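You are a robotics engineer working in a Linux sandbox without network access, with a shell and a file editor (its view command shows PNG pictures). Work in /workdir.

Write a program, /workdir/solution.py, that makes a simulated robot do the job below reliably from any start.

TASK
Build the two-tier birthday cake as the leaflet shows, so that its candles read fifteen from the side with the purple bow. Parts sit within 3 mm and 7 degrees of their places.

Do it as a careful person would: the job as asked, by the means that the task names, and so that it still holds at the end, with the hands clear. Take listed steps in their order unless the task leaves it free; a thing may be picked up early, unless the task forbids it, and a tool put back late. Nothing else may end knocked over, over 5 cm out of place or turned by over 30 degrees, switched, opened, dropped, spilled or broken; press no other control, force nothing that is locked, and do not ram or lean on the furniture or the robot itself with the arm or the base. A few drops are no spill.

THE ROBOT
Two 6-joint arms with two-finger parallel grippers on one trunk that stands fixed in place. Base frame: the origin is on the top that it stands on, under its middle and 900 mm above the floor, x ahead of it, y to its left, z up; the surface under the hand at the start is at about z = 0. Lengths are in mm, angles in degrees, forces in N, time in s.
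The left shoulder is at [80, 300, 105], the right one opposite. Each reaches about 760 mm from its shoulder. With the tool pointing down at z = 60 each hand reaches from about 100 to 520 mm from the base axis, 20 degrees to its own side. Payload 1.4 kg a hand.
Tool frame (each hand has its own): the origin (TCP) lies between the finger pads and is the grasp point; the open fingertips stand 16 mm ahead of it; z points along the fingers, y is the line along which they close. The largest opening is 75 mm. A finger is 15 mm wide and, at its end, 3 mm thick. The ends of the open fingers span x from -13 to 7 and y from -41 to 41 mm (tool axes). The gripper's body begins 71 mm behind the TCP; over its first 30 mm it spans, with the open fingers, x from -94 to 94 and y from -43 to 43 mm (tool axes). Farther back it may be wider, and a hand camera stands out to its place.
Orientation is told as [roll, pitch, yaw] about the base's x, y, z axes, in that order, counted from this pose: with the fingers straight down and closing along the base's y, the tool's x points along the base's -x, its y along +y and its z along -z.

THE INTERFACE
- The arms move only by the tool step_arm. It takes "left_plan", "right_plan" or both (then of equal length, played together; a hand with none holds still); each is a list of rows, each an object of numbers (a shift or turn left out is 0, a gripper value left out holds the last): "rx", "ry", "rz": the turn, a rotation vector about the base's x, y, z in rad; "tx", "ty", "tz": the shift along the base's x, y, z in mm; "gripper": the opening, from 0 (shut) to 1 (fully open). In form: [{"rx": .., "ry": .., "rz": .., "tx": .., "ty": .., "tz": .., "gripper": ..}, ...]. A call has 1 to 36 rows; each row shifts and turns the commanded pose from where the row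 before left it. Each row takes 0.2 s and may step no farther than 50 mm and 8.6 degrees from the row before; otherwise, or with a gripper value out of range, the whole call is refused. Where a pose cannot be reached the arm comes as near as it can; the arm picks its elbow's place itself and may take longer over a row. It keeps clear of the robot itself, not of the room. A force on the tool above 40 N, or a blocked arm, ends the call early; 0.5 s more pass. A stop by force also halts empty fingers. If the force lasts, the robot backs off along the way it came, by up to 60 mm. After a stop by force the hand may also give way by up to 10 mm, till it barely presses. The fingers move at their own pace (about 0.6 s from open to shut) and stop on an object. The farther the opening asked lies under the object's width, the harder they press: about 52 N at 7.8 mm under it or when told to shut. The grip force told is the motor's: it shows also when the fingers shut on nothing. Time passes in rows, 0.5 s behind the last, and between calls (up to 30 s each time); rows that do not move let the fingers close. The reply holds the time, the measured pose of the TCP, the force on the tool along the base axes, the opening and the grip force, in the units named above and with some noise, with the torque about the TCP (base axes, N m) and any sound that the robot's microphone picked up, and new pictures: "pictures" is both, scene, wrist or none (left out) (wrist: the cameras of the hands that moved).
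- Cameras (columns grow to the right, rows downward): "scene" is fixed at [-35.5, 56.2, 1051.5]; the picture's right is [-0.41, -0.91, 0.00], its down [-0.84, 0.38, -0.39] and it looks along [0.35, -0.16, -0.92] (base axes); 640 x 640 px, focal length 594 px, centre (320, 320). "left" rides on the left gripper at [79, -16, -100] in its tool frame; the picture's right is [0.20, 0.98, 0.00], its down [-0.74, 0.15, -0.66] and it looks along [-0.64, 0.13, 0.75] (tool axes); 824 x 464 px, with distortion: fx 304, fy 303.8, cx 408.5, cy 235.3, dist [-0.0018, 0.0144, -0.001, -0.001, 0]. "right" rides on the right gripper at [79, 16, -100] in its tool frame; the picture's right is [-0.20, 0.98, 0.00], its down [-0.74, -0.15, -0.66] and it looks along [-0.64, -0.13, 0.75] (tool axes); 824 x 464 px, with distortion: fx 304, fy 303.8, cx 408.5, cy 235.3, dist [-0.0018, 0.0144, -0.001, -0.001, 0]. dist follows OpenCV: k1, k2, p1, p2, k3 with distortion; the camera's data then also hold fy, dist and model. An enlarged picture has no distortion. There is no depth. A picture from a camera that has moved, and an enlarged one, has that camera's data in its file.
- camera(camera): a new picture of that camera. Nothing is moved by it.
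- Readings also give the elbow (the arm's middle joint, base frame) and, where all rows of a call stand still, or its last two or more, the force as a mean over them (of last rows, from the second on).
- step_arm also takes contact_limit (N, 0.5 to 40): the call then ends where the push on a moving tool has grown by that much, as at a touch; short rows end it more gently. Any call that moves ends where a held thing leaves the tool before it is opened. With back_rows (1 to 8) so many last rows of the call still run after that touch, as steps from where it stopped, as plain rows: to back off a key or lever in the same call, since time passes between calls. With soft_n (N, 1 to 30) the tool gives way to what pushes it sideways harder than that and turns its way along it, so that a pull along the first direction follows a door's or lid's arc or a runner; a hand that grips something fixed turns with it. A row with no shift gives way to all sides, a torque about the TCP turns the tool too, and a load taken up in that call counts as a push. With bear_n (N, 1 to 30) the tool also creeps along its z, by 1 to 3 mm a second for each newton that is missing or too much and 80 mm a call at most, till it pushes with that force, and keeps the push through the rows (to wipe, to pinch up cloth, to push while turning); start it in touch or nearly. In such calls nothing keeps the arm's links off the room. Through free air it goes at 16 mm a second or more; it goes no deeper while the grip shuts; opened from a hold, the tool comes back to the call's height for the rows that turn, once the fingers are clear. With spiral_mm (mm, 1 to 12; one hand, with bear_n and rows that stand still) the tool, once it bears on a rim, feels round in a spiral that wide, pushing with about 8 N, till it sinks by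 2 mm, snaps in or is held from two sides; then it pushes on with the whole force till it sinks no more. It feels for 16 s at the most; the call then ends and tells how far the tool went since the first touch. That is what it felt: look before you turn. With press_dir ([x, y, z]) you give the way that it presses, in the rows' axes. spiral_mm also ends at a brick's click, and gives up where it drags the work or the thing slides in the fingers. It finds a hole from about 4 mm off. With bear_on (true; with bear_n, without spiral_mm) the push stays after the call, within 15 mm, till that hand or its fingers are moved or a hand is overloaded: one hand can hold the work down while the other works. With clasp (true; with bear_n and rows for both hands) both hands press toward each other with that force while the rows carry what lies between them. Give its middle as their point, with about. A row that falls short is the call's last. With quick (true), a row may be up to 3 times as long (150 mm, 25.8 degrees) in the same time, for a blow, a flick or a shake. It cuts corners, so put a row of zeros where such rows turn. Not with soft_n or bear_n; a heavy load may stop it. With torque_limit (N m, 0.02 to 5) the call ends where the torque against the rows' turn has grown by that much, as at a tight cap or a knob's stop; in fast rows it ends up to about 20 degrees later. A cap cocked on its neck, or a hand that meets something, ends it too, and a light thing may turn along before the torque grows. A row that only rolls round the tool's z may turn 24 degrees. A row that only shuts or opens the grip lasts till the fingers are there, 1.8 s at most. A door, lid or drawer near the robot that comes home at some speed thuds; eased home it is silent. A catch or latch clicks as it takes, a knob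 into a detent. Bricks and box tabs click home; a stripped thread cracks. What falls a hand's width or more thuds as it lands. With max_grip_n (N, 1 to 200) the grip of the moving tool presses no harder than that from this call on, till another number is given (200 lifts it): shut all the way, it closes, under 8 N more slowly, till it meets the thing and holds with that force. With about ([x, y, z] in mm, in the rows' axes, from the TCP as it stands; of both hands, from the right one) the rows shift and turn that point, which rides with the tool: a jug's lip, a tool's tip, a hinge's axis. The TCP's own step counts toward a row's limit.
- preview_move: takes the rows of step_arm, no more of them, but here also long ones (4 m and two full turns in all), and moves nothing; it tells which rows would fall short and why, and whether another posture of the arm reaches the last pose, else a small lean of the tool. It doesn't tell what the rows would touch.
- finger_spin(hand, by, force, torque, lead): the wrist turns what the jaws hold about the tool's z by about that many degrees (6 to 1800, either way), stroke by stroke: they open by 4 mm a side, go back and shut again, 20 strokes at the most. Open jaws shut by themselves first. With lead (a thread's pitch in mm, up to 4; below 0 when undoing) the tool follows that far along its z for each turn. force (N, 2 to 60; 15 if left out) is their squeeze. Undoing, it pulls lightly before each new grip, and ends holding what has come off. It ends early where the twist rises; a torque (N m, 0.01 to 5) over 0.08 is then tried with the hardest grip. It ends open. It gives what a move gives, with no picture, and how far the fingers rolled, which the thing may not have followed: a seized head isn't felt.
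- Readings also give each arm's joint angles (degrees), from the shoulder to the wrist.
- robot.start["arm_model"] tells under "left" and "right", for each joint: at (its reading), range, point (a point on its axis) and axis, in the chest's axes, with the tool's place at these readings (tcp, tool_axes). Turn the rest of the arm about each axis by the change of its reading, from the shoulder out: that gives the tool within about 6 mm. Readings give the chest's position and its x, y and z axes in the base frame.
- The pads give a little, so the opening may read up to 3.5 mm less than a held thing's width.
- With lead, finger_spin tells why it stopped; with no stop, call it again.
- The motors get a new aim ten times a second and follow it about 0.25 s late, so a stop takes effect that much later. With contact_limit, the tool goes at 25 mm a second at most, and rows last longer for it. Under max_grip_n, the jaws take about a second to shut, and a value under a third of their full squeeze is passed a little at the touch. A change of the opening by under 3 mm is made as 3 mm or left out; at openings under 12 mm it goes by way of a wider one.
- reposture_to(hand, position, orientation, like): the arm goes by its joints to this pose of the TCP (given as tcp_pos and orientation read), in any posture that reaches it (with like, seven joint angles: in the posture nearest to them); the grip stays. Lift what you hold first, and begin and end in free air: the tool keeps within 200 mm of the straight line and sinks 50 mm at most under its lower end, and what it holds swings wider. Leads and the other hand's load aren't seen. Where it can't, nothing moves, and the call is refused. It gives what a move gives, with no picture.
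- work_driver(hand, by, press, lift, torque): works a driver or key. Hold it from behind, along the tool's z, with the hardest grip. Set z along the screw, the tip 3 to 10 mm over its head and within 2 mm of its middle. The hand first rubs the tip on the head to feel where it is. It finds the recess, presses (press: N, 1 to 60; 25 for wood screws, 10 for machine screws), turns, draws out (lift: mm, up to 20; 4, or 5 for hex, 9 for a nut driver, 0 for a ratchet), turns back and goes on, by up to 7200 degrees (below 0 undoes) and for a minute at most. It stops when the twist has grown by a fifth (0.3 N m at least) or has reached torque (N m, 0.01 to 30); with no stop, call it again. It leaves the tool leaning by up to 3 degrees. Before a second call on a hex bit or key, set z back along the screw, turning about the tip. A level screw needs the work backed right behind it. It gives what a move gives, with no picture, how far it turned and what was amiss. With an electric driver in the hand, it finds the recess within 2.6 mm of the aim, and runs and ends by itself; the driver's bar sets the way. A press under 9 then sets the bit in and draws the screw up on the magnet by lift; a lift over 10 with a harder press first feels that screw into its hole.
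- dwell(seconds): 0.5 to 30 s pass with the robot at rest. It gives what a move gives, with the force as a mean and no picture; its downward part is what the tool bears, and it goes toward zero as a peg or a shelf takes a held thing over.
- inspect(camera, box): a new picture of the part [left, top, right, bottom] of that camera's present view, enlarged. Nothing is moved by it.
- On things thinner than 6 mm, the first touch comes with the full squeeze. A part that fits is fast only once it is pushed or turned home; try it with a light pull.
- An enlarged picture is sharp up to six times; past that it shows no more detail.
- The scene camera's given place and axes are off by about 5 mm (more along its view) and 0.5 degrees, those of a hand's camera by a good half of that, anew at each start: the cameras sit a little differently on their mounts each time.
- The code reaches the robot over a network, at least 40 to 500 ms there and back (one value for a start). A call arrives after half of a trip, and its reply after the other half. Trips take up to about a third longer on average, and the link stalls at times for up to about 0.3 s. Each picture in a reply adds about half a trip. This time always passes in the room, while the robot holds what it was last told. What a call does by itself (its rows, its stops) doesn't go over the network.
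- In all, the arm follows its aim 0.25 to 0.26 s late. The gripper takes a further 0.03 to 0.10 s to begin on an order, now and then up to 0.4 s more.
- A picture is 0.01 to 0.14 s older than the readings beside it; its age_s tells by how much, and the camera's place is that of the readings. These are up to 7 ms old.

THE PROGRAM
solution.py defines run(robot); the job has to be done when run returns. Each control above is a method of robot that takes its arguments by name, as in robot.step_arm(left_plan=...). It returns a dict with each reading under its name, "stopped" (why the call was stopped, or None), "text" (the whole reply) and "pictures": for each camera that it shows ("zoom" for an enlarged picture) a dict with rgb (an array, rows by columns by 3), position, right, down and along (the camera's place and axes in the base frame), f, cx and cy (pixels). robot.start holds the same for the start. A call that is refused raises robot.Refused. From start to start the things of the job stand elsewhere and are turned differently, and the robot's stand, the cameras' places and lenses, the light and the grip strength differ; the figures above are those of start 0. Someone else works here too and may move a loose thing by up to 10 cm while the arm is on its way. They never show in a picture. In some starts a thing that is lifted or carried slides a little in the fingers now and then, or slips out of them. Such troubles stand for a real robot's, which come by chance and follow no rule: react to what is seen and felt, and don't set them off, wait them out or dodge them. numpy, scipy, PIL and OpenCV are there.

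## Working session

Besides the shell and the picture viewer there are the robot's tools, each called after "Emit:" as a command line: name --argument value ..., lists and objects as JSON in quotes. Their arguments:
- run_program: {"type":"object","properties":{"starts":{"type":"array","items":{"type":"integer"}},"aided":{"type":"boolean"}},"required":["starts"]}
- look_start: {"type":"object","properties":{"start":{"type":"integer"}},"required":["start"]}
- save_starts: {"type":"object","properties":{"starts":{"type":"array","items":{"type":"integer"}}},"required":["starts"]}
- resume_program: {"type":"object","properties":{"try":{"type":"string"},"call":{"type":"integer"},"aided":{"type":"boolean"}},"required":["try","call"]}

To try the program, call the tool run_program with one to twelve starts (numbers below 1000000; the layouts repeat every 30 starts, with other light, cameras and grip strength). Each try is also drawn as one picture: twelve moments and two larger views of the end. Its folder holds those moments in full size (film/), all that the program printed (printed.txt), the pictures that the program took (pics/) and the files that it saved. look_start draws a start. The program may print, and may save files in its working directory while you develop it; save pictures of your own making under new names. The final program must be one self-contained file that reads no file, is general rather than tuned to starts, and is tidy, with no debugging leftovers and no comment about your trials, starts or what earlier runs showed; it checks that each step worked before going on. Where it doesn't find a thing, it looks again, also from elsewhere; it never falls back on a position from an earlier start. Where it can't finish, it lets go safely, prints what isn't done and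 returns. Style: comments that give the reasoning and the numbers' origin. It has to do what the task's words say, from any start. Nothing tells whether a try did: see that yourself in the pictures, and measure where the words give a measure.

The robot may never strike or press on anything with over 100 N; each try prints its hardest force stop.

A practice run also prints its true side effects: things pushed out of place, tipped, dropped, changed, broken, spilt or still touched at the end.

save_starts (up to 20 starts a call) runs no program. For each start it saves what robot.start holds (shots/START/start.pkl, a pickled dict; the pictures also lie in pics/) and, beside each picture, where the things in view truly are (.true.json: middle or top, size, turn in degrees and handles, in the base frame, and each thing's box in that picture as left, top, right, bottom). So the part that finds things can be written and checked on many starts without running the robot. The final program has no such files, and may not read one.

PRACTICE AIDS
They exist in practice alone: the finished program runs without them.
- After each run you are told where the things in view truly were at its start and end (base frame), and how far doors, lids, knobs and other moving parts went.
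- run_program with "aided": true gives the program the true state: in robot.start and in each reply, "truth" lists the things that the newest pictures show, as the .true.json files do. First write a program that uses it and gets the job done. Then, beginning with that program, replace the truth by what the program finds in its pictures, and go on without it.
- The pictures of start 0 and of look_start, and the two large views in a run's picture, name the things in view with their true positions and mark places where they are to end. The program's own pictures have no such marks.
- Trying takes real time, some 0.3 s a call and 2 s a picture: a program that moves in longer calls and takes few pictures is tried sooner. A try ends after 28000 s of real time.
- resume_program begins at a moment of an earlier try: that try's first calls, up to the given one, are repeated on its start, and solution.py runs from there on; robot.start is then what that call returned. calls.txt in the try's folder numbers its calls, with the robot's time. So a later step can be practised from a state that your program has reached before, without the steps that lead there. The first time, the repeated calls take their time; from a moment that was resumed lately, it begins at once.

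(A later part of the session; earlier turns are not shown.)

```bash
cd /workdir; cat src/e_plan.py
```

```text
# ---------------------------------------------------------------- clearance and routes

def finger_spheres():
    sections, rows = np.array(FINGER_SECTIONS[::-1], float), [(-80, 12, -53, 13)]
    for z in (14.7, 9, 2, -7, -17, -29, -48):
        x0, x1, thick = (np.interp(z, sections[:, 0], sections[:, k]) for k in (1, 2, 3))
        count = int(np.ceil((x1 - x0 - thick) / max(thick, 7))) + 1
        rows += [(x, thick / 2, z, thick / 2) for x in np.linspace(x0 + thick / 2, x1 - thick / 2, count)]
    return np.array(rows)


# Spheres are rows (x, y, z, radius). Those away from the fingertips are drawn some mm too large.
FINGER_SPHERES = finger_spheres()
BODY_SPHERES = {hand: np.array([(x, y, -70, 20) for x in (-80, -56, -32, -9) for y in (-31, 0, 31)]
                               + [(-44, 0, z, 36) for z in (-105, -140, -175)] + [(87, -18 * s, -111, 27)]
                               + [(x, -7 * s, -113, 18) for x in (5, 30, 55)], float) for hand, s in SIDE.items()}
ALONG_LINKS = np.array([np.interp(np.r_[0.4:1:4j, 1.2:2:5j, 2.5, 3], range(4), row) for row in np.eye(4)]).T
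LINK_RADIUS = 48

# The robot's own mast, and the back of the table, which is crowded with the kitchen's things.
ROOM = Solids.of([Piece(np.vstack([circle(65, 0, 15), circle(55, 630, -87, -13)]))]
                 + box((735, 1200), (-900, 900), (0, 450)) + box((530, 735), (-900, -200), (0, 170)))
MARGIN = 20          # in free moves: the arm trails its path by up to a degree, 9 mm at the hand
TRAVEL_COST = np.array([1.0, 1.0, 0.8, 0.6, 0.5, 0.4])
HOME = np.array([0, -10, 75, 75, 0, 0]) * DEG
PARK = {hand: np.array([35 * s, -30, 80, 75, 0, 0]) * DEG for hand, s in SIDE.items()}


def hand_spheres(hand, tool, width):
    """The middles (..., n, 3) and the radii of a gripper's spheres; width may be an array too."""
    local = np.vstack([FINGER_SPHERES, FINGER_SPHERES * (1, -1, 1, 1), BODY_SPHERES[hand]])
    side = np.repeat([0.5, -0.5, 0], [len(FINGER_SPHERES)] * 2 + [len(BODY_SPHERES[hand])])
    return apply(tool, local[:, :3] + (np.asarray(width)[..., None] * side)[..., None] * (0, 1, 0)), local[:, 3]


def joint_room(q):
    """How far the nearest joint is from its limit. The elbow counts from 25 degrees short of straight."""
    return np.minimum(q - JOINT_MIN - np.array([0, 0, 10, 0, 0, 0]) * DEG, JOINT_MAX - q).min(-1)


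class Space:
    """What one arm, with what it holds, has to keep clear of."""

    def __init__(self, world, hand, without=(), others=None):
        """others: the solids of the other arm, if it is not to be taken as it stands."""
        self.world, self.hand = world, hand
        held = [t for t in world.things if t.hand == hand]
        self.load = sum(MASS[t.shape] for t in held)
        self.held = np.vstack([np.zeros((0, 3))] + [apply(t.T, t.shape.skin) for t in held if t not in without])
        if others is None:
            others = [world.arm_solids(OTHER[hand], world.arms[OTHER[hand]])]
        self.solids = Solids.join([ROOM] + world.solids(list(without) + held) + others)

    def joints(self, tool):
        return self.world.readings_for(self.hand, tool, self.load)

    def gap(self, q, width, far=MARGIN + 5.0):
        """The least gap at readings q (n, 6); minus infinity where a joint is at its limit."""
        gaps, inside = np.full(len(q), -np.inf), joint_room(q) > 2 * DEG
        if not inside.any():
            return gaps
        tool, points = self.world.chain_at(self.hand, q[inside], self.load)
        middles, radii = hand_spheres(self.hand, tool, np.broadcast_to(width, len(q))[inside])
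        middles, radii = np.hstack([middles, apply(tool, self.held)]), np.r_[radii, np.ones(len(self.held))]
        # The hand against the arm's own foot and upper arm.
        own = np.hstack([points[:, :1] * (1, 1, 0.3), points[:, :1], (ALONG_LINKS @ points)[:, :3]])
        near = np.linalg.norm(middles[:, ::2, None] - own[:, None], axis=-1) - radii[::2, None] - LINK_RADIUS
        middles, radii = np.hstack([middles, ALONG_LINKS @ points]), np.r_[radii, np.full(len(ALONG_LINKS), LINK_RADIUS)]
        gaps[inside] = np.minimum(np.minimum(self.solids.gap(middles, radii, far), middles[..., 2] - radii).min(1),
                                  near.min((1, 2)))
        return gaps


def route(space, width, start, goal, joints=lambda q: q, weights=TRAVEL_COST, lift=None):
    """Clear straight legs between two states, by a lazily tested roadmap; None if there are none.

    The states are joint readings, unless `joints` makes readings of them. Detours are sought
    toward the state `lift`.
    """
    rng, ends = space.world.rng, np.array([start, goal])
    lift = np.r_[(start[0] + goal[0]) / 2, HOME[1:]] if lift is None else lift
    tight = np.minimum(space.gap(joints(ends), width), MARGIN)
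    if tight[1] < 0:
        return None
    tight[0] = max(tight[0], -30)

    def is_clear(states):
        # Near its ends a route may be as tight as they are.
        away = np.linalg.norm((states[:, None] - ends) * weights, axis=-1)
        return space.gap(joints(states), width) > np.minimum(MARGIN, (tight - 2 + 50 * away).min(1))

    nodes, lengths, tested = ends, np.zeros((0, 0)), set()
    for _ in range(6):
        every = np.linalg.norm((nodes[:, None] - nodes) * weights, axis=-1) + 0.15
        every[:len(lengths), :len(lengths)] = lengths
        lengths = every
        for _ in range(60):
            before, path = csgraph.dijkstra(lengths, indices=0, return_predecessors=True)[1], [1]
            while path[0] > 0:
                path.insert(0, before[path[0]])
            if path[0] < 0:
                break
            for a, b in zip(path, path[1:]):
                if (a, b) not in tested and not is_clear(np.linspace(nodes[a], nodes[b], int(lengths[a, b] / 0.04) + 2)).all():
                    lengths[a, b] = lengths[b, a] = 0
                    break
                tested.add((a, b))
            else:
                return [joints(np.linspace(nodes[a], nodes[b], 60)) for a, b in zip(path, path[1:])]
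        more = start + (goal - start) * np.clip(rng.uniform(-0.5, 1.5, (120, 1)), 0, 1)
        size = rng.uniform(0.15, 1, (120, 1))
        more += (lift - more) * size * rng.uniform(0, 1, more.shape) + 0.2 * size * rng.standard_normal(more.shape) / weights
        nodes = np.vstack([nodes, more[is_clear(more)][:25]])
    return None


def level_route(space, width, start, goal):
    """A route between two tool poses that turns the held thing about the vertical alone."""
    def joints(states):
        return space.joints(pose(states[:, :3], rot(2, states[:, 3]) @ start[:3, :3]))

    turn = goal[:3, :3] @ start[:3, :3].T
    turn = np.arctan2(turn[1, 0], turn[0, 0])
    for turn in (turn, turn - 2 * np.pi * np.sign(turn)):
        a, b = np.r_[start[:3, 3], 0], np.r_[goal[:3, 3], turn]
        legs = route(space, width, a, b, joints, np.array([1 / 350] * 3 + [0.4]), np.r_[(a + b)[:2] / 2, b[2] + 30, turn / 2])
        if legs and np.abs(np.diff(np.vstack(legs), axis=0)).max() < 30 * DEG:
            return legs
    return None


def viewpoint(space, points, seen_from=(), distance=(190, 300), rise=(20, 60), blockers=None, facing=None):
    """Readings from which the hand's camera sees most of the points, and from a new side.

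    Gives a few, the best first. facing: the points' normals, if they lie on a surface.
    """
    world, hand, rng, count = space.world, space.hand, space.world.rng, 4000
    middle, high, around = points.mean(0), rng.uniform(*rise, count) * DEG, rng.uniform(0, 2 * np.pi, count)
    outward = np.c_[np.cos(high) * np.cos(around), np.cos(high) * np.sin(around), np.sin(high)]
    away = rng.uniform(*distance, count)
    # The fingers fill the picture's lower middle, so the points go into its upper half.
    R = (frame(-outward, -UP) @ rot(2, rng.normal(0, 1.0, count)) @ rot(0, -rng.uniform(5, 22, count) * DEG)
         @ rot(1, rng.uniform(-25, 25, count) * DEG))
    cameras = pose(middle + outward * away[:, None], R)
    q = space.joints(cameras @ inv(world.mount(hand)))
    cost = away / distance[0] + 0.35 * np.linalg.norm((q - world.arms[hand].q) * TRAVEL_COST, axis=1)
    for eye in seen_from:
        cost += 2 * np.abs(outward @ unit(eye - middle)) ** 3
    usable = np.flatnonzero(joint_room(q) > 6 * DEG)
    usable = usable[np.argsort(cost[usable])[:400]]
    usable = usable[space.gap(q[usable], world.arms[hand].width) > MARGIN]
    usable = np.r_[usable[:30], rng.permutation(usable[30:])[:40]]
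    own = gripper_solids(hand, world.arms[hand].width, False).at(inv(world.mount(hand)))
    for k in usable:
        eye, local = cameras[k, :3, 3], apply(inv(cameras[k]), points)
        shown = ((np.abs(local[:, :2]) < local[:, 2:] * (1.2, 0.68)).all(1) & ~own.hide(np.zeros(3), local, 2)
                 & ~(blockers or space.solids).hide(eye, points, 1))
        cost[k] += 8 * (1 - np.mean(shown * (1 if facing is None else (facing * unit(eye - points)).sum(1) > 0.25)))
    return q[usable[np.argsort(cost[usable])[:4]]]


# ---------------------------------------------------------------- grips

MASS = {SMALL_CAKE: 0.46, PILLAR: 0.02, CROWN: 0.03, **dict.fromkeys([*ROSES.values(), *CANDLES.values()], 0.01)}
SINKS = {SMALL_CAKE: SMALL_PEG, PILLAR: 32, CROWN: 40,
         **dict.fromkeys(ROSES.values(), 24), **dict.fromkeys(CANDLES.values(), CANDLE_PEG)}
ALL_ROUND = np.arange(0, 360, 10)
# Where a shape is gripped: height on its axis, width there, turns about the axis, and a cost.
STATIONS = {
    PILLAR: [(89, 24, ALL_ROUND, 0), (68, 18, ALL_ROUND, 0), (56, 18, ALL_ROUND, 0.2), (16, 14, ALL_ROUND, 1)],
    SMALL_CAKE: [(85, 12, ALL_ROUND, 0)],
    CROWN: [(52, 31, ALL_ROUND, 0.5), (62, 36, ALL_ROUND, 1), (24, 19.2, ALL_ROUND, 0), (10, 19.2, ALL_ROUND, 0.5)],
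    **dict.fromkeys(ROSES.values(), [(35, 30, ALL_ROUND, 0), (10, 5.1, ALL_ROUND, 1)]),
    CANDLES["candle 1"]: [(z, 12, (90, 270), cost) for z, cost in ((30, 0.5), (42, 0), (55, 0.3))] + [(37, 9.4, (0, 180), 1.5)],
    CANDLES["candle 5"]: [(z, 12, (90, 270), cost) for z, cost in ((27, 0.5), (42, 0), (57, 0.3))] + [(32, 27, (0, 180), 1.5)]}
SPARE = 14           # by so much the fingers open wider than the part: twice the hand's error, on each side
LET_GO = 7           # and by so much to let go of it
BACK = 35            # the straight way in and out: the fingertips' 16 mm and the widest part's half


class Grips:
    """All ways to grip a shape. T[kind, spin] are the tool's poses in the shape's frame.

    Only a round shape has more than one spin: it may be put down at another than it was taken.
    """

    def __init__(self, T, width, cost):
        self.T, self.width, self.cost = np.array(T), np.array(width, float), np.array(cost, float)

    @staticmethod
    @functools.cache
    def of(shape):
        rows = []
        for (height, width, spins, cost), lean, back in itertools.product(STATIONS[shape], range(-170, 181, 10), (2, 10)):
            T = pose((0, 0, height), rot(2, np.array(spins) * DEG) @ rot(1, lean * DEG) @ TOOL_DOWN) @ pose((1.5, 0, -back))
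            # The fingers must shut on this station first, and pass the rest of the shape on their way in.
            shut = shape.solids.gap(*hand_spheres("left", T[0], width)).min()
            passing = shape.solids.gap(*hand_spheres("left", T[0] @ pose(np.outer(range(0, -BACK, -7), UP)), width + SPARE)).min()
            if shut > -0.8 and passing > 3:
                rows += [(T, width, cost + back / 16)] if shape.round else [(t[None], width, cost + back / 16) for t in T]
        return Grips(*zip(*rows))

    @classmethod
    def present(cls, thing, width):
        spins = ALL_ROUND * DEG if thing.shape.round else np.zeros(1)
        return cls([pose(R=rot(2, spins)) @ inv(thing.T)], [width], [0])


def stance_cost(space, tool, width, spare, rises):
    """The cost of tool poses (..., 4, 4) that are entered along the fingers and left upward, or the reverse."""
    shape, tool = tool.shape[:-2], tool.reshape(-1, 4, 4)
    width, alive, cost = np.broadcast_to(width, shape).ravel(), np.arange(len(tool)), np.full(len(tool), np.inf)
    gap, room = np.full(len(tool), 12.0), np.full(len(tool), 14 * DEG)
    for back, rise in [(0, 0), (BACK, 0), (BACK / 2, 0)] + [(0, rise) for rise in rises]:
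        q = space.joints(shifted(tool[alive] @ pose((0, 0, -back)), rise * UP))
        gap[alive] = np.minimum(gap[alive], space.gap(q, width[alive] + spare * (rise == 0), 12))
        room[alive] = np.minimum(room[alive], joint_room(q))
        alive = alive[(gap[alive] > 1.5) & (room[alive] > 3 * DEG)]
    cost[alive] = (4 * ((12 - gap) / 10) ** 3 + 2.5 * (1 - room / (14 * DEG)) ** 2)[alive]
    return cost.reshape(shape)


def lift_height(thing):
    """How far a part is lifted straight up: a standing one may stick in a hole as deep as its peg."""
    return 18 + SINKS[thing.shape] * (thing.T[2, 2] > 0.9 and thing.shape is not CROWN)


def pick_costs(world, hand, thing, grips, without=()):
    space, rise = Space(world, hand, [thing, *without], []), lift_height(thing)
    return stance_cost(space, thing.T @ grips.T, grips.width[:, None], SPARE, (rise / 2, rise)) + grips.cost[:, None]


def place_costs(world, hand, thing, grips, seat):
    space, depth = Space(world, hand, [thing], []), SINKS[thing.shape]
    space.load, tool = MASS[thing.shape], seat @ grips.T
    # A push along the fingers is steadiest, and the camera sees the peg best from the side.
    eye = unit(apply(tool, CAMERA[hand][None, :3, 3])[..., 0, :] - seat[:3, 3])
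    return (stance_cost(space, tool, grips.width[:, None], LET_GO, (depth / 2 + 4, depth + 18))
            + 1.2 * (1 + tool[..., 2, 2]) + 1.0 * np.abs(eye[..., 2]) ** 4)


class Plan:
    """The next thing to do with a part: which hand is to hold it where, at which pose of the part."""

    def __init__(self, cost=np.inf, hand=None, grip=None, width=None, at=None):
        self.cost, self.hand, self.grip, self.width, self.at = cost, hand, grip, width, at


def plan_handover(world, giver, thing, given, costs, taking):
    """The best meeting of the hands, if the giver may have the kinds of grip `given` at these costs.

    taking: the cost of placing the part with each of the other hand's grips. Gives the giver's
    kind, and the taker's plan.
    """
    taker, grips, rng, pairs = OTHER[giver], Grips.of(thing.shape), world.rng, []
    kinds = np.flatnonzero(np.isfinite(taking))
    if not len(kinds):
        return None, Plan()
    tools = grips.T[kinds] @ pose(np.outer((0, -15, -30), UP))[:, None, None]
    for k in np.argsort(costs)[:min(16, np.isfinite(costs).sum())]:
        solids = Solids.join([gripper_solids(giver, given.width[k] + spare).at(given.T[k, 0] @ pose((0, 0, -back)))
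                              for spare, back in ((0, 0), (LET_GO, 0), (LET_GO, 20))])
        gap = solids.gap(*hand_spheres(taker, tools, grips.width[kinds, None] + SPARE), 12).min((0, -1))
        total = np.where(gap > 3, costs[k] + (taking + grips.cost)[kinds, None] + 4 * ((12 - gap) / 9) ** 2, np.inf)
        total = (total + rng.uniform(0, 0.5, total.shape)).ravel()
        pairs += [(total[i], k, kinds[i // gap.shape[1]], i % gap.shape[1]) for i in np.argsort(total)[:12] if total[i] < np.inf]
    meetings = pose(rng.uniform((200, -220, 130), (420, 220, 360), (2500, 3)), Rotation.random(2500, random_state=rng).as_matrix())
    spaces, best = {hand: Space(world, hand, [thing], []) for hand in HANDS}, (None, Plan())
    for cost, k, kind, spin in sorted(pairs)[:50]:
        if cost > best[1].cost:
            break
        holds = {giver: (given.T[k, 0], given.width[k]), taker: (grips.T[kind, spin], grips.width[kind])}
        at, extra = meetings, 0
        for hand, (grip, _) in holds.items():
            at = at[joint_room(spaces[hand].joints(at @ grip)) > 8 * DEG]
        at = at[:40]
        if not len(at):
            continue
        for hand, (grip, width) in holds.items():
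            extra = extra + stance_cost(spaces[hand], at @ grip, width, SPARE, ())
            extra = extra + np.where(spaces[hand].gap(spaces[hand].joints(at @ grip), width) > MARGIN, 0, np.inf)
        extra = extra + at[:, 2, 3] / 300
        for i in np.argsort(extra)[:3]:
            if cost + extra[i] < best[1].cost:
                q = {hand: spaces[hand].joints(at[i] @ grip) for hand, (grip, _) in holds.items()}
                arm = world.arm_solids(giver, ArmState(q[giver], 0, given.width[k]))
                if Space(world, taker, [thing], [arm]).gap(q[taker][None], grips.width[kind])[0] > 2:
                    best = k, Plan(cost + extra[i], taker, *holds[taker], at[i])
    return best


HANDOVER_COST = 4.0      # about that of the tightest grip: a hand-over is one more thing that may fail


def plan_pick(world, thing, seat, without=(), banned=()):
    """The best grip to lift a part with, for a way to its seat with that hand or by way of the other."""
    grips, best = Grips.of(thing.shape), Plan()
    picks = {hand: pick_costs(world, hand, thing, grips, without) for hand in HANDS}
    for hand, tool in banned:
        picks[hand] += 3 * (angle_between((thing.T @ grips.T)[..., :3, 2], tool[:3, 2]) < 20 * DEG)
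    places = {hand: place_costs(world, hand, thing, grips, seat).min(1) for hand in HANDS}

    def plan(hand, kind, cost):
        return Plan(cost, hand, grips.T[kind, picks[hand][kind].argmin()], grips.width[kind], thing.T)

    for hand in HANDS:
        total = picks[hand].min(1) + places[hand]
        best = min(best, plan(hand, total.argmin(), total.min()), key=lambda p: p.cost)
    for hand in HANDS:
        if thing.shape is not SMALL_CAKE and picks[hand].min() + places[OTHER[hand]].min() + HANDOVER_COST + 1 < best.cost:
            kind, taken = plan_handover(world, hand, thing, grips, picks[hand].min(1) + HANDOVER_COST, places[OTHER[hand]])
            if taken.cost < best.cost:
                best = plan(hand, kind, taken.cost)
                best.via = taken
    return best
```

```bash
cd /workdir; cat src/f_move.py src/g_job.py exp/tail.py
```

```text
# ---------------------------------------------------------------- moving

class Setback(Exception):
    """A step did not work. What follows is to look again and plan anew."""


# Measured by comparing aims with readings: a joint yields by SAG for each N m that its motor does
# not expect, and stays put till its aim is ahead by FRICTION and 18 % of what its load would yield.
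SAG = np.array([0.7, 0.7, 0.7, 1.8, 5.7, 5.7]) * DEG
FRICTION = np.array([0.35, 0.25, 0.28, 0.65, 0.6, 0.66]) * DEG
JOINT_SETS = [list(s) for n in (1, 2, 3, 6) for s in itertools.combinations(range(6), n)]


def tool_reading(reply, hand):
    R = Rotation.from_euler("xyz", reply[hand + "_orientation"], degrees=True).as_matrix()
    return pose(reply[hand + "_tcp_pos"], R @ TOOL_DOWN)


def steps_of(poses):
    """The shifts and turns, in the base's axes, that lead from each pose to the next."""
    turns = Rotation.from_matrix(poses[1:, :3, :3] @ poses[:-1, :3, :3].transpose(0, 2, 1)).as_rotvec()
    return np.hstack([np.diff(poses[:, :3, 3], axis=0), turns])


def rows_needed(steps):
    """In rows of 47 mm and 8.2 degrees: a little under the interface's limits."""
    return np.maximum(np.linalg.norm(steps[:, :3], axis=1) / 47, np.linalg.norm(steps[:, 3:], axis=1) / (8.2 * DEG))


class Arm:
    """One arm: it turns wanted joint readings into rows, and makes up for the joints' friction."""

    def __init__(self, rig, hand):
        self.rig, self.hand, self.aim = rig, hand, tool_reading(rig.robot.start, hand)
        self.lead, self.travel, self.bias = np.zeros(6), np.zeros(6), np.zeros(6)

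    @property
    def load(self):
        return sum(MASS[t.shape] for t in self.rig.world.things if t.hand == self.hand)

    @property
    def state(self):
        return self.rig.world.arms[self.hand]

    @property
    def tool(self):
        return self.rig.world.tool(self.hand)

    def send(self, steps, width=None, **options):
        for first in range(0, len(steps), 36):
            rows = [dict(zip(("tx", "ty", "tz", "rx", "ry", "rz"), map(float, step))) for step in steps[first:first + 36]]
            if width is not None:
                rows[0]["gripper"] = float(np.clip(width / 75, 0, 1))
            reply = self.rig.robot.step_arm(**{self.hand + "_plan": rows}, **options)
            self.rig.read(reply)
            if reply["stopped"] or "out of reach" in reply["text"]:
                self.aim, self.lead, self.bias = tool_reading(reply, self.hand), np.zeros(6), np.zeros(6)
                raise Setback(f"the {self.hand} arm stopped: {reply['stopped'] or 'out of reach'}")

    def follow(self, path, width=None, rest=1):
        """Goes through readings, a row for each, with each joint's aim ahead by its friction."""
        aims, before = [], self.state.q
        for q in path:
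            self.lead = np.clip(self.lead + (q - before) / (0.1 * DEG), -1, 1)
            self.travel = np.clip(self.travel + (q - before) / (0.5 * DEG), -1, 1)
            weight = weight_torques(q, self.load)
            friction = FRICTION + 0.18 * SAG * np.abs(weight) + self.bias
            aim = q + friction * self.lead - SAG * (weight - 0.96 * weight_torques(q, 0))
            aims.append(np.clip(aim, JOINT_MIN + DEG, JOINT_MAX - DEG))
            before = q
        poses = np.concatenate([self.aim[None], forward(self.hand, np.array(aims))])
        steps = steps_of(poses)
        parts = np.maximum(np.ceil(rows_needed(steps)), 1).astype(int)
        self.aim = poses[-1]
        self.send(np.vstack([np.repeat(steps / parts[:, None], parts, axis=0), np.zeros((rest, 6))]), width)

    def run_legs(self, legs, width=None, pace=1.0):
        """Follows a route, easing into and out of each leg so that no corner is cut."""
        path, self.bias = [], np.zeros(6)
        for leg in legs:
            count = max(1.5 * rows_needed(steps_of(forward(self.hand, leg))).max() * (len(leg) - 1),
                        np.abs(leg[-1] - leg[0]).max() / (8 * DEG))
            u = np.linspace(0, 1, int(count / pace) + 3)[1:]
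            at = (u - 0.5 * np.sin(2 * np.pi * u) / (2 * np.pi)) * (len(leg) - 1)
            path += list(np.array([np.interp(at, range(len(leg)), joint) for joint in leg.T]).T)
        self.follow(path, width)

    def readings_for(self, tool):
        """The readings at a nearby pose of the tool, with the play that the way there takes up."""
        world, q = self.rig.world, self.state.q
        for _ in range(2):
            q = world.readings_for(self.hand, tool, self.load,
                                   np.clip(self.travel + (q - self.state.q) / (0.5 * DEG), -1, 1), 1)
        return q

    def slide(self, goal, width=None, step=9.0, rest=1):
        """Takes the tool straight to a pose, `step` mm a row."""
        start = self.tool
        twist = to_twist(inv(start) @ goal)
        count = int(max(np.linalg.norm(twist[:3]), 200 * np.linalg.norm(twist[3:])) / step) + 1
        self.follow(self.readings_for(start @ from_twist(np.linspace(0, 1, count + 1)[1:, None] * twist)), width, rest=rest)

    def shift_joints(self, change):
        """Moves some joints a little. The others are eased off their friction, so that they stay."""
        wanted, moved = self.state.q + change, change != 0
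        self.lead = np.where(moved, np.sign(change), 0.3 * self.lead)
        self.follow([wanted])
        return (wanted - self.state.q) * np.sign(change)

    def effects(self, point):
        """6 x 6: how each joint shifts a point of the tool and turns the tool, in the base's axes."""
        return joint_twists(self.hand, self.rig.world.true_joints(self.hand, self.state), pose(apply(self.tool, point[None])[0]))

    def settle(self, goal, point, weights, within, tries):
        """Corrects the tool's pose till the weighted miss of a point on it is `within` of its goal.

        A joint that is moved lands some 0.2 degrees off, so the fewest that will do are moved.
        """
        for left in range(tries, -1, -1):
            miss = weights @ steps_of(np.array([self.tool @ pose(point), goal @ pose(point)]))[0]
            if np.linalg.norm(miss) < within or not left:
                return np.linalg.norm(miss)
            J, changes = weights @ self.effects(point), np.zeros((len(JOINT_SETS), 6))
            for change, joints in zip(changes, JOINT_SETS):
                change[joints] = np.linalg.solve(J[:, joints].T @ J[:, joints] + 100 * np.eye(len(joints)), J[:, joints].T @ miss)
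            expected = ((changes @ J.T - miss) ** 2).sum(1) + (0.12 * DEG) ** 2 * (changes != 0) @ (J ** 2).sum(0)
            short = self.shift_joints(changes[expected.argmin()])
            self.bias = np.clip(self.bias + 0.5 * short, -0.4 * DEG, 0.5 * DEG)

    def grip(self, width, force=None):
        """Sets the opening. With a force, the fingers shut on what lies between them."""
        self.send(np.zeros((6 if force else 2, 6)), width, **({"max_grip_n": force} if force else {}))


class Rig:
    """Both arms with their cameras, and the filter that they feed."""

    def __init__(self, robot):
        self.robot, self.arms = robot, {}
        self.world = World({hand: ArmState(inverse(hand, tool_reading(robot.start, hand)), np.zeros(6),
                                           robot.start[hand + "_gripper_width"]) for hand in HANDS})
        self.arms = {hand: Arm(self, hand) for hand in HANDS}
        self.views = [View(hand, robot.start["pictures"][hand], self.world.arms) for hand in HANDS]

    def read(self, reply):
        for hand, arm in self.arms.items():
            self.world.arm_moved(hand, ArmState(inverse(hand, tool_reading(reply, hand)), arm.travel,
                                                reply[hand + "_gripper_width"], arm.load))

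    def picture(self, hand):
        # A row that stands still lets the arm come to rest, and gives readings along with the picture.
        reply = self.robot.step_arm(**{hand + "_plan": [{"tx": 0}]}, pictures="wrist")
        self.read(reply)
        self.views = self.views[-35:] + [View(hand, reply["pictures"][hand], self.world.arms)]
        return self.views[-1]

    def space(self, hand, extra=()):
        other = OTHER[hand]
        return Space(self.world, hand, others=[self.world.arm_solids(other, self.world.arms[other]), *extra])

    def go(self, hand, q, width=None, extra=(), ask=True):
        """Takes an arm to readings q by a clear route; if need be, the other arm makes way."""
        arm = self.arms[hand]
        level = any(t.hand == hand and t.shape is SMALL_CAKE for t in self.world.things)
        space, wide = self.space(hand, extra), max(arm.state.width, width or 0)
        alone = Space(self.world, hand, others=list(extra))
        if ask and space.gap(q[None], wide)[0] < alone.gap(q[None], wide, MARGIN)[0] - 2:
            self.make_way(OTHER[hand], extra)
            return self.go(hand, q, width, extra, False)
        legs = (level_route(space, wide, arm.tool, self.world.chain_at(hand, q, space.load)[0]) if level
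                else route(space, wide, arm.state.q, q))
        if legs is None and ask:
            self.make_way(OTHER[hand], extra)
            return self.go(hand, q, width, extra, False)
        if legs is None:
            raise Setback(f"no clear route for the {hand} arm")
        arm.run_legs(legs, width, 0.5 if level else 1)

    def make_way(self, hand, extra=()):
        if not any(t.hand == hand for t in self.world.things):
            self.go(hand, PARK[hand], extra=extra, ask=False)
# ---------------------------------------------------------------- the job

# Postures (degrees) that show the table from many sides and with all joints well turned, so that
# the arms' errors can be told apart. They and the ways between them keep the hand above the
# height of the cakes, and away from the far side, where tall things stand.
SURVEY = {
    "right": [(26, -2, 106, 78, -65, 22), (43, 8, 80, 74, -19, 98), (14, -31, 110, 75, -52, 100), (-5, -48, 120, 78, -48, 61),
              (34, -37, 99, 76, 26, -49), (-9, -42, 79, 72, 39, -110), (-48, -5, 77, 72, -3, -109), (-10, -16, 83, 79, 54, -56)],
    "left": [(-33, -46, 122, 79, 73, -42), (-34, -39, 82, 80, 56, -96), (-10, -13, 92, 81, 31, -88), (-16, -14, 67, 60, 5, -106),
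             (21, 14, 48, 77, 5, -111), (-38, 14, 65, 79, -14, 6), (-40, -6, 61, 78, -32, 71), (-21, -20, 53, 68, 20, 110),
             (-10, 8, 74, 80, -46, 94), (13, 1, 91, 75, -42, 100), (3, -26, 91, 79, -59, 55)]}
PARTS = [*CANDLES.values(), *2 * list(ROSES.values()), *4 * [PILLAR], CROWN]
UNSEEN = Solids.of(box((150, 760), (-700, 700), (0, 112)))      # where parts may stand that are not yet found
GRIP_FORCE = {SMALL_CAKE: 10}
FITS = 0.45          # the share of an outline that has to be found; wrong poses come to under 0.5


class Job:
    def __init__(self, robot):
        self.rig = Rig(robot)
        self.world, self.arms = self.rig.world, self.rig.arms
        self.cake, self.seated = None, {}

    def named(self, shape):
        return [t for t in self.world.things if t.shape is shape]

    # -- looking

    def look(self, hand, *things):
        """Takes a picture and learns from it. Gives the share of each thing's outline that is found."""
        view, shares = self.rig.picture(hand), []
        for landmark in [self.cake] + [t for board in BOARDS.values() for t in self.named(board)]:
            if landmark not in things:
                self.world.measure(view, landmark, need=0.65)
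        for thing in things:
            lines = self.world.measure(view, thing, need=FITS)
            shares.append(np.nan if lines is None else lines.share)
        return shares

    def view_from(self, hand, points, seen_from=(), extra=(), without=(), **options):
        """Moves a hand's camera to where it sees the points."""
        other = self.world.arm_solids(OTHER[hand], self.world.arms[OTHER[hand]])
        blockers = Solids.join(self.world.solids(without) + [other] + [s for s in extra if s is not UNSEEN])
        for q in viewpoint(self.rig.space(hand, extra), points, seen_from, blockers=blockers, **options)[:2]:
            try:
                self.rig.go(hand, q, 10, extra, ask=False)
                return True
            except Setback as setback:
                print(setback)
        return False

    def survey(self):
        def visit(hand, q, width=2):
            self.arms[hand].run_legs([np.linspace(self.arms[hand].state.q, q, 60)], width)

        for hand in HANDS:
            visit(hand, HOME)
            self.rig.picture(hand)
            visit(hand, PARK[hand])
        for hand, postures in SURVEY.items():
            visit(hand, HOME)
            for q in postures:
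                visit(hand, np.array(q) * DEG)
                self.rig.picture(hand)
            visit(hand, HOME)
            visit(hand, PARK[hand])
        self.cake = find_landmarks(self.world, self.rig.views)
        find_bottle(self.world, self.rig.views)
        find_small_cake(self.world, self.rig.views, (100, -620, 0), (520, 200, 24))

    def cover(self, low, high, most):
        """Takes pictures of those places in a box that fewer than four views show, `most` at most."""
        points = np.stack(np.meshgrid(np.arange(low[0], high[0], 25), np.arange(low[1], high[1], 25), 24.0), -1).reshape(-1, 3)
        points = points[Solids.join(self.world.solids() + [ROOM]).gap(points, 0) > 8]
        points = points[np.min([np.linalg.norm(points - base, axis=1) for base in BASE.values()], axis=0) > 100]
        eyes, seen = [], []
        for k in range(len(self.rig.views) + most):
            if k >= len(self.rig.views):
                lack = np.maximum(4 - np.sum(seen, axis=0), 0) ** 2
                near = np.linalg.norm(points[:, None] - points, axis=-1) < 130
                worst = (near @ lack).argmax()
                which = near[worst] & (lack > 0)
                hand = "left" if points[worst, 1] > -60 else "right"
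                before = [eye for eye, shown in zip(eyes, seen) if shown[which].mean() > 0.5]
                if lack[which].sum() < 30 or not self.view_from(hand, points[which], before, [UNSEEN], distance=(260, 400), rise=(35, 80)):
                    return
                self.look(hand)
            view = self.rig.views[min(k, len(self.rig.views) - 1)]
            camera = self.world.camera(view)
            eyes.append(camera[:3, 3])
            seen.append(view.shows(view.pixels(apply(inv(camera), points))) & ~self.world.blockers(view).hide(eyes[-1], points))

    def find_bow(self):
        """Turns the large cake's frame so that its x axis points at the bow."""
        for attempt in range(4):
            shares, seen = bow_shares(self.world, self.rig.views, self.cake)
            open_ = (shares > 0.05) | (seen < 0.6)
            if shares.max() > 0.4 or open_.sum() == 1:
                side = shares.argmax() if shares.max() > 0.4 else open_.argmax()
                self.world.reset(self.cake, self.cake.T @ pose(R=rot(2, side * np.pi / 2)), (0.7, 0.7, 0.2, 0.1, 0.1, 0.4))
                return
            # Of the sides that may have it, the one nearest to the robot is the easiest to see.
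            sides = [self.cake.T @ pose(R=rot(2, k * np.pi / 2)) for k in np.flatnonzero(open_)]
            side = sorted(sides, key=lambda T: T[0, 0])[attempt // 2 % len(sides)]
            hand = "left" if side[1, 0] > -0.5 else "right"
            points = apply(side, BOW * (1.03, 1.03, 1))
            if self.view_from(hand, points, extra=[UNSEEN], facing=side[:3, 0], rise=(30, 65)):
                self.look(hand)
        raise Setback("the bow is not to be seen")

    def seats(self):
        """The leaflet's steps in order, each a list of shapes with their places."""
        big = self.cake.T
        small = self.named(SMALL_CAKE)[0].T
        return [[(PILLAR, big @ pose((x, y, BIG_TOP - SINKS[PILLAR]))) for x, y in PILLAR_HOLES],
                [(ROSES[name], big @ pose((x, y, BIG_TOP - 24))) for name, holes in ROSE_HOLES.items() for x, y in holes],
                [(SMALL_CAKE, big @ pose((0, 0, 142 - SMALL_PEG)))],
                [(CROWN, small @ pose((0, 0, SMALL_TOP)))],
                [(CANDLES[name], small @ pose((x, y, SMALL_TOP - CANDLE_PEG))) for name, (x, y) in SLOTS.items()]]

    # -- gripping

    def take(self, thing, plan):
        """Grips a part where it lies, or from the other hand."""
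        hand, giver, arm = plan.hand, thing.hand, self.arms[plan.hand]

        def tool(back):
            return self.world.where(thing) @ plan.grip @ pose((0, 0, -back))

        self.rig.go(hand, self.world.readings_for(hand, tool(BACK)), plan.width + SPARE, ask=giver is None)
        for back in (BACK / 2, 0):
            before = tool(0)
            if not self.look(hand, thing)[0] >= 0.45:
                raise Setback(f"the {thing.shape.name} is not where it was")
            arm.slide(tool(back), plan.width + SPARE)
            arm.settle(tool(back), np.zeros(3), np.diag([1, 1, 0.7, 25, 25, 25]), 2.5 if back else 1.5, 3)
        arm.grip(0, GRIP_FORCE.get(thing.shape, 25))
        if not plan.width - 6 < arm.state.width < plan.width + 5:
            print("width", arm.state.width, plan.width)
        self.world.hand_to(thing, hand)
        self.world.loosen(thing, (1.5, 4))
        if giver:
            self.let_go(giver)
        else:
            arm.slide(shifted(arm.tool, lift_height(Thing(thing.shape, self.world.where(thing))) * UP))
        self.look(hand, thing)

    def let_go(self, hand):
        arm = self.arms[hand]
        arm.grip(arm.state.width + LET_GO + 2)
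        arm.slide(arm.tool @ pose((0, 0, -BACK)))

    def hand_over(self, thing, plan):
        giver = thing.hand
        self.rig.go(giver, self.world.readings_for(giver, plan.at @ inv(thing.T)))
        self.look(giver, thing)
        self.take(thing, plan)

    def put(self, thing, seat_of, spin):
        """Lowers a held part into its seat, watched by both cameras."""
        hand, arm, depth = thing.hand, self.arms[thing.hand], SINKS[thing.shape]
        base = self.cake if thing.shape not in (CROWN, *CANDLES.values()) else self.named(SMALL_CAKE)[0]
        watcher = OTHER[hand]

        def tool(height):
            seat = seat_of() @ pose(R=rot(2, spin))
            return shifted(seat, height * UP) @ inv(thing.T)

        def height():
            return self.world.where(thing)[2, 3] - seat_of()[2, 3]

        poses = [tool(depth + 18), tool(0), tool(0) @ pose((0, 0, -BACK))]
        states = [ArmState(self.world.readings_for(hand, T), 0, arm.state.width + LET_GO) for T in poses]
        points = apply(shifted(seat_of(), (depth + 4) * UP), thing.shape.skin)
        self.rig.go(hand, self.world.readings_for(hand, tool(depth + 18), MASS[thing.shape]))
        self.view_from(watcher, points, [apply(poses[1], CAMERA[hand][None, :3, 3])[0]],
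                       [self.world.arm_solids(hand, state) for state in states], [thing], rise=(15, 50))
        self.world.loosen(thing, (1, 3))
        self.look(watcher, base, thing)
        self.look(hand, base, thing)
        tip = thing.T[:3, 3]
        arm.slide(tool(depth + 5))
        for attempt in range(6):
            arm.settle(tool(depth + 4), tip, 1.5, 3)
            self.look(watcher, base, thing)
            self.look(hand, base, thing)
            arm.settle(tool(depth + 3), tip, 0.7)
            arm.slide(tool(depth - 7), step=3)
            print("poke", round(height() - depth, 1), (self.world.where(thing)[:2, 3] - seat_of()[:2, 3]).round(1))
            if height() < depth - 3.5:
                break
            arm.slide(tool(depth + 4))
            self.world.loosen(thing, (0.7, 2))
        else:
            raise Setback(f"the {thing.shape.name} does not find its hole")
        for _ in range(3):
            arm.slide(tool(-2), step=6)
            print("down", round(height(), 1), (self.world.where(thing)[:2, 3] - seat_of()[:2, 3]).round(1))
            if height() < 1.5:
                break
        self.world.hand_to(thing, None)
        self.let_go(hand)
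        self.world.loosen(thing, (2, 4))
        shares = self.look(watcher, base, thing)[1], self.look(hand, base, thing)[1]
        off = inv(seat_of()) @ thing.T
        print("placed", np.round(shares, 2), off[:3, 3].round(1), round(angle_between(off[:3, 2], UP) / DEG, 1))

    def bring(self, thing, plan, seat_of):
        self.take(thing, plan)
        for _ in range(3):
            hand, held = thing.hand, Grips.present(thing, self.arms[thing.hand].state.width)
            costs = place_costs(self.world, hand, thing, held, seat_of())[0]
            if costs.min() < np.inf:
                return self.put(thing, seat_of, ALL_ROUND[costs.argmin()] * DEG)
            taking = place_costs(self.world, OTHER[hand], thing, Grips.of(thing.shape), seat_of()).min(1)
            plan = plan_handover(self.world, hand, thing, held, np.zeros(1), taking)[1]
            if plan.hand is None:
                raise Setback("no hand-over")
            self.hand_over(thing, plan)

    def prepare(self):
        self.survey()
        self.find_bow()
        self.cover((110, -620), (400, -100), 3)
        self.cover((150, -50), (690, 500), 3)
        find_parts(self.world, self.rig.views, PARTS, *TABLE, self.named(BOARDS["right"])[0].T[None, :3, :3])

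    def build(self):
        for step in range(5):
            order = sorted(range(len(self.seats()[step])), key=lambda k: -np.linalg.norm(self.seats()[step][k][1][:3, 3] - BASE["left"]))
            for k in order:
                if (step, k) in self.seated:
                    continue
                shape, seat = self.seats()[step][k]
                plans = [(plan_pick(self.world, t, seat), t) for t in self.named(shape) if t not in self.seated.values()]
                plan, thing = min(plans, key=lambda p: p[0].cost, default=(Plan(), None))
                print(shape.name, round(plan.cost, 1), plan.hand, plan.width)
                if plan.hand:
                    self.bring(thing, plan, lambda: self.seats()[step][k][1])
                    self.seated[step, k] = thing


def run(robot):
    job = Job(robot)
    job.prepare()
    job.build()


# ======================================================== development tail
import os, pickle, time, traceback, builtins, sys
NAMES={'pillar':'white cake pillar','red rose':'red rose pick','yellow rose':'yellow rose pick','crown':'gold crown topper','candle 1':'purple one candle','candle 5':'purple five candle','small cake':'small pink cake','large cake':'large pink cake'}
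np.set_printoptions(linewidth=200,suppress=True,precision=2)
class Log:
    def __init__(s,robot): s.r=robot;s.start=robot.start;s.Refused=robot.Refused;s.L=[('start',{},s.slim(robot.start))];s.t=robot.start['time'];s.n0=0;s.truth=[]
    def slim(s,r): return dict(r,pictures={c:{k:v for k,v in p.items() if k!='rgb'} for c,p in r['pictures'].items()})
    def __getattr__(s,n):
        if n.startswith('__'): raise AttributeError(n)
        def f(**k):
            r=getattr(s.r,n)(**k);s.L.append((n,k,s.slim(r)));s.t=r.get('time',s.t)
            if r['pictures']: s.truth=r.get('truth',[]);s.npic=s.__dict__.get('npic',0)+1
            return r
        return f
LOG=None
def print(*a):
    with open('log.txt','a') as f: builtins.print(f'[{len(LOG.L)-1+LOG.n0} t{LOG.t:.0f} c{time.process_time():.0f}]',*a,file=f)
SHAPES={x.name:x for x in (BIG_CAKE,LEAFLET,*BOARDS.values(),*STATIONS,BOTTLE,BOTTLE_CAP)}
CLASSES={c.__name__:c for c in (Job,Rig,Arm,World,Thing,View,ArmState,Plan,Solids,Lines)}
class Pk(pickle.Pickler):
    def persistent_id(s,o):
        if isinstance(o,Shape): return 'S'+o.name
        if isinstance(o,Log): return 'R'
        if isinstance(o,type) and CLASSES.get(o.__name__) is o: return 'C'+o.__name__
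class Un(pickle.Unpickler):
    def persistent_load(s,p): return SHAPES[p[1:]] if p[0]=='S' else CLASSES[p[1:]] if p[0]=='C' else LOG
def dump(o,f):
    with open(f,'wb') as h: Pk(h).dump(o)
def checkpoint(job):
    n=len(LOG.L)-1+LOG.n0;v=job.rig.views;job.rig.views=v if not job.seated else v[-4:];dump(job,f'ck{n}.pkl');job.rig.views=v;print('checkpoint',n)
_measure=World.measure
SEEN=[]
def measure(self,view,thing,guess=None,need=0.5):
    l=_measure(self,view,thing,guess,need)
    if getattr(view,'verbose',False) and thing.shape.name in NAMES:
        T=self.where(thing,view.arms);c=(T@thing.shape.middle)[:3,3];tt=[t for t in LOG.truth if t['name']==NAMES[thing.shape.name]];e=''
        if tt:
            t=min(tt,key=lambda t:np.linalg.norm(c-t['centre']));e=f"err {(c-t['centre']).round(1)} tilt {np.arccos(min(1,T[2,2]))/DEG:.0f}/{t['tilt']}"
        if l is not None and (thing.shape is not BIG_CAKE or l.share<.65):
            print('  see',view.hand[0],thing.shape.name,thing.hand or '',f'{l.share:.2f} n{l.count}/{l.whole} s{l.surprise:.1f}',(l.twist*[1,1,1,57,57,57]).round(1),e)
            if thing.shape is not BIG_CAKE: save_crop(view,l)
    return l
def save_crop(view,l,size=200):
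    lo=l.pixels.min(0);hi=l.pixels.max(0);c=(lo+hi)/2;w=(hi-lo).max()*.65+14;s=size/(2*w)
    M=np.array([[s,0,size/2-s*c[0]],[0,s,size/2-s*c[1]]]);im=cv2.warpAffine(view.rgb,M,(size,size),flags=cv2.INTER_CUBIC)
    for p,t in zip(l.pixels,l.trust):
        a=M@np.r_[p,1];cv2.circle(im,(int(a[0]*16),int(a[1]*16)),13,(0,255,0) if t>.6 else (255,0,255),-1,cv2.LINE_AA,4)
    os.makedirs('crops',exist_ok=True);cv2.imwrite(f'crops/{len(LOG.L)-1+LOG.n0:04d}_{len(os.listdir("crops")):03d}_{view.hand[0]}_{l.share*100:.0f}.jpg',im[...,::-1])
World.measure=measure
_look=Job.look
def look(self,hand,*things):
    p=self.rig.picture
    def picture(h):
        v=p(h);v.verbose=True;return v
    self.rig.picture=picture
    try: return _look(self,hand,*things)
    finally: del self.rig.picture;self.rig.views[-1].verbose=False
Job.look=look
_bring=Job.bring
def bring(self,*a):
    checkpoint(self);return _bring(self,*a)
Job.bring=bring
_run=run
def run(robot):
    global LOG
    LOG=Log(robot)
    try:
        if RESUME:
            LOG.n0=RESUME[1];job=Un(open(f'/workdir/runs/{RESUME[0]}/ck{RESUME[1]}.pkl','rb')).load();job.build()
        else: _run(LOG)
    except Exception: print(traceback.format_exc());builtins.print(traceback.format_exc()[-300:])
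    finally: pickle.dump(LOG.L,open('log.pkl','wb'))
```

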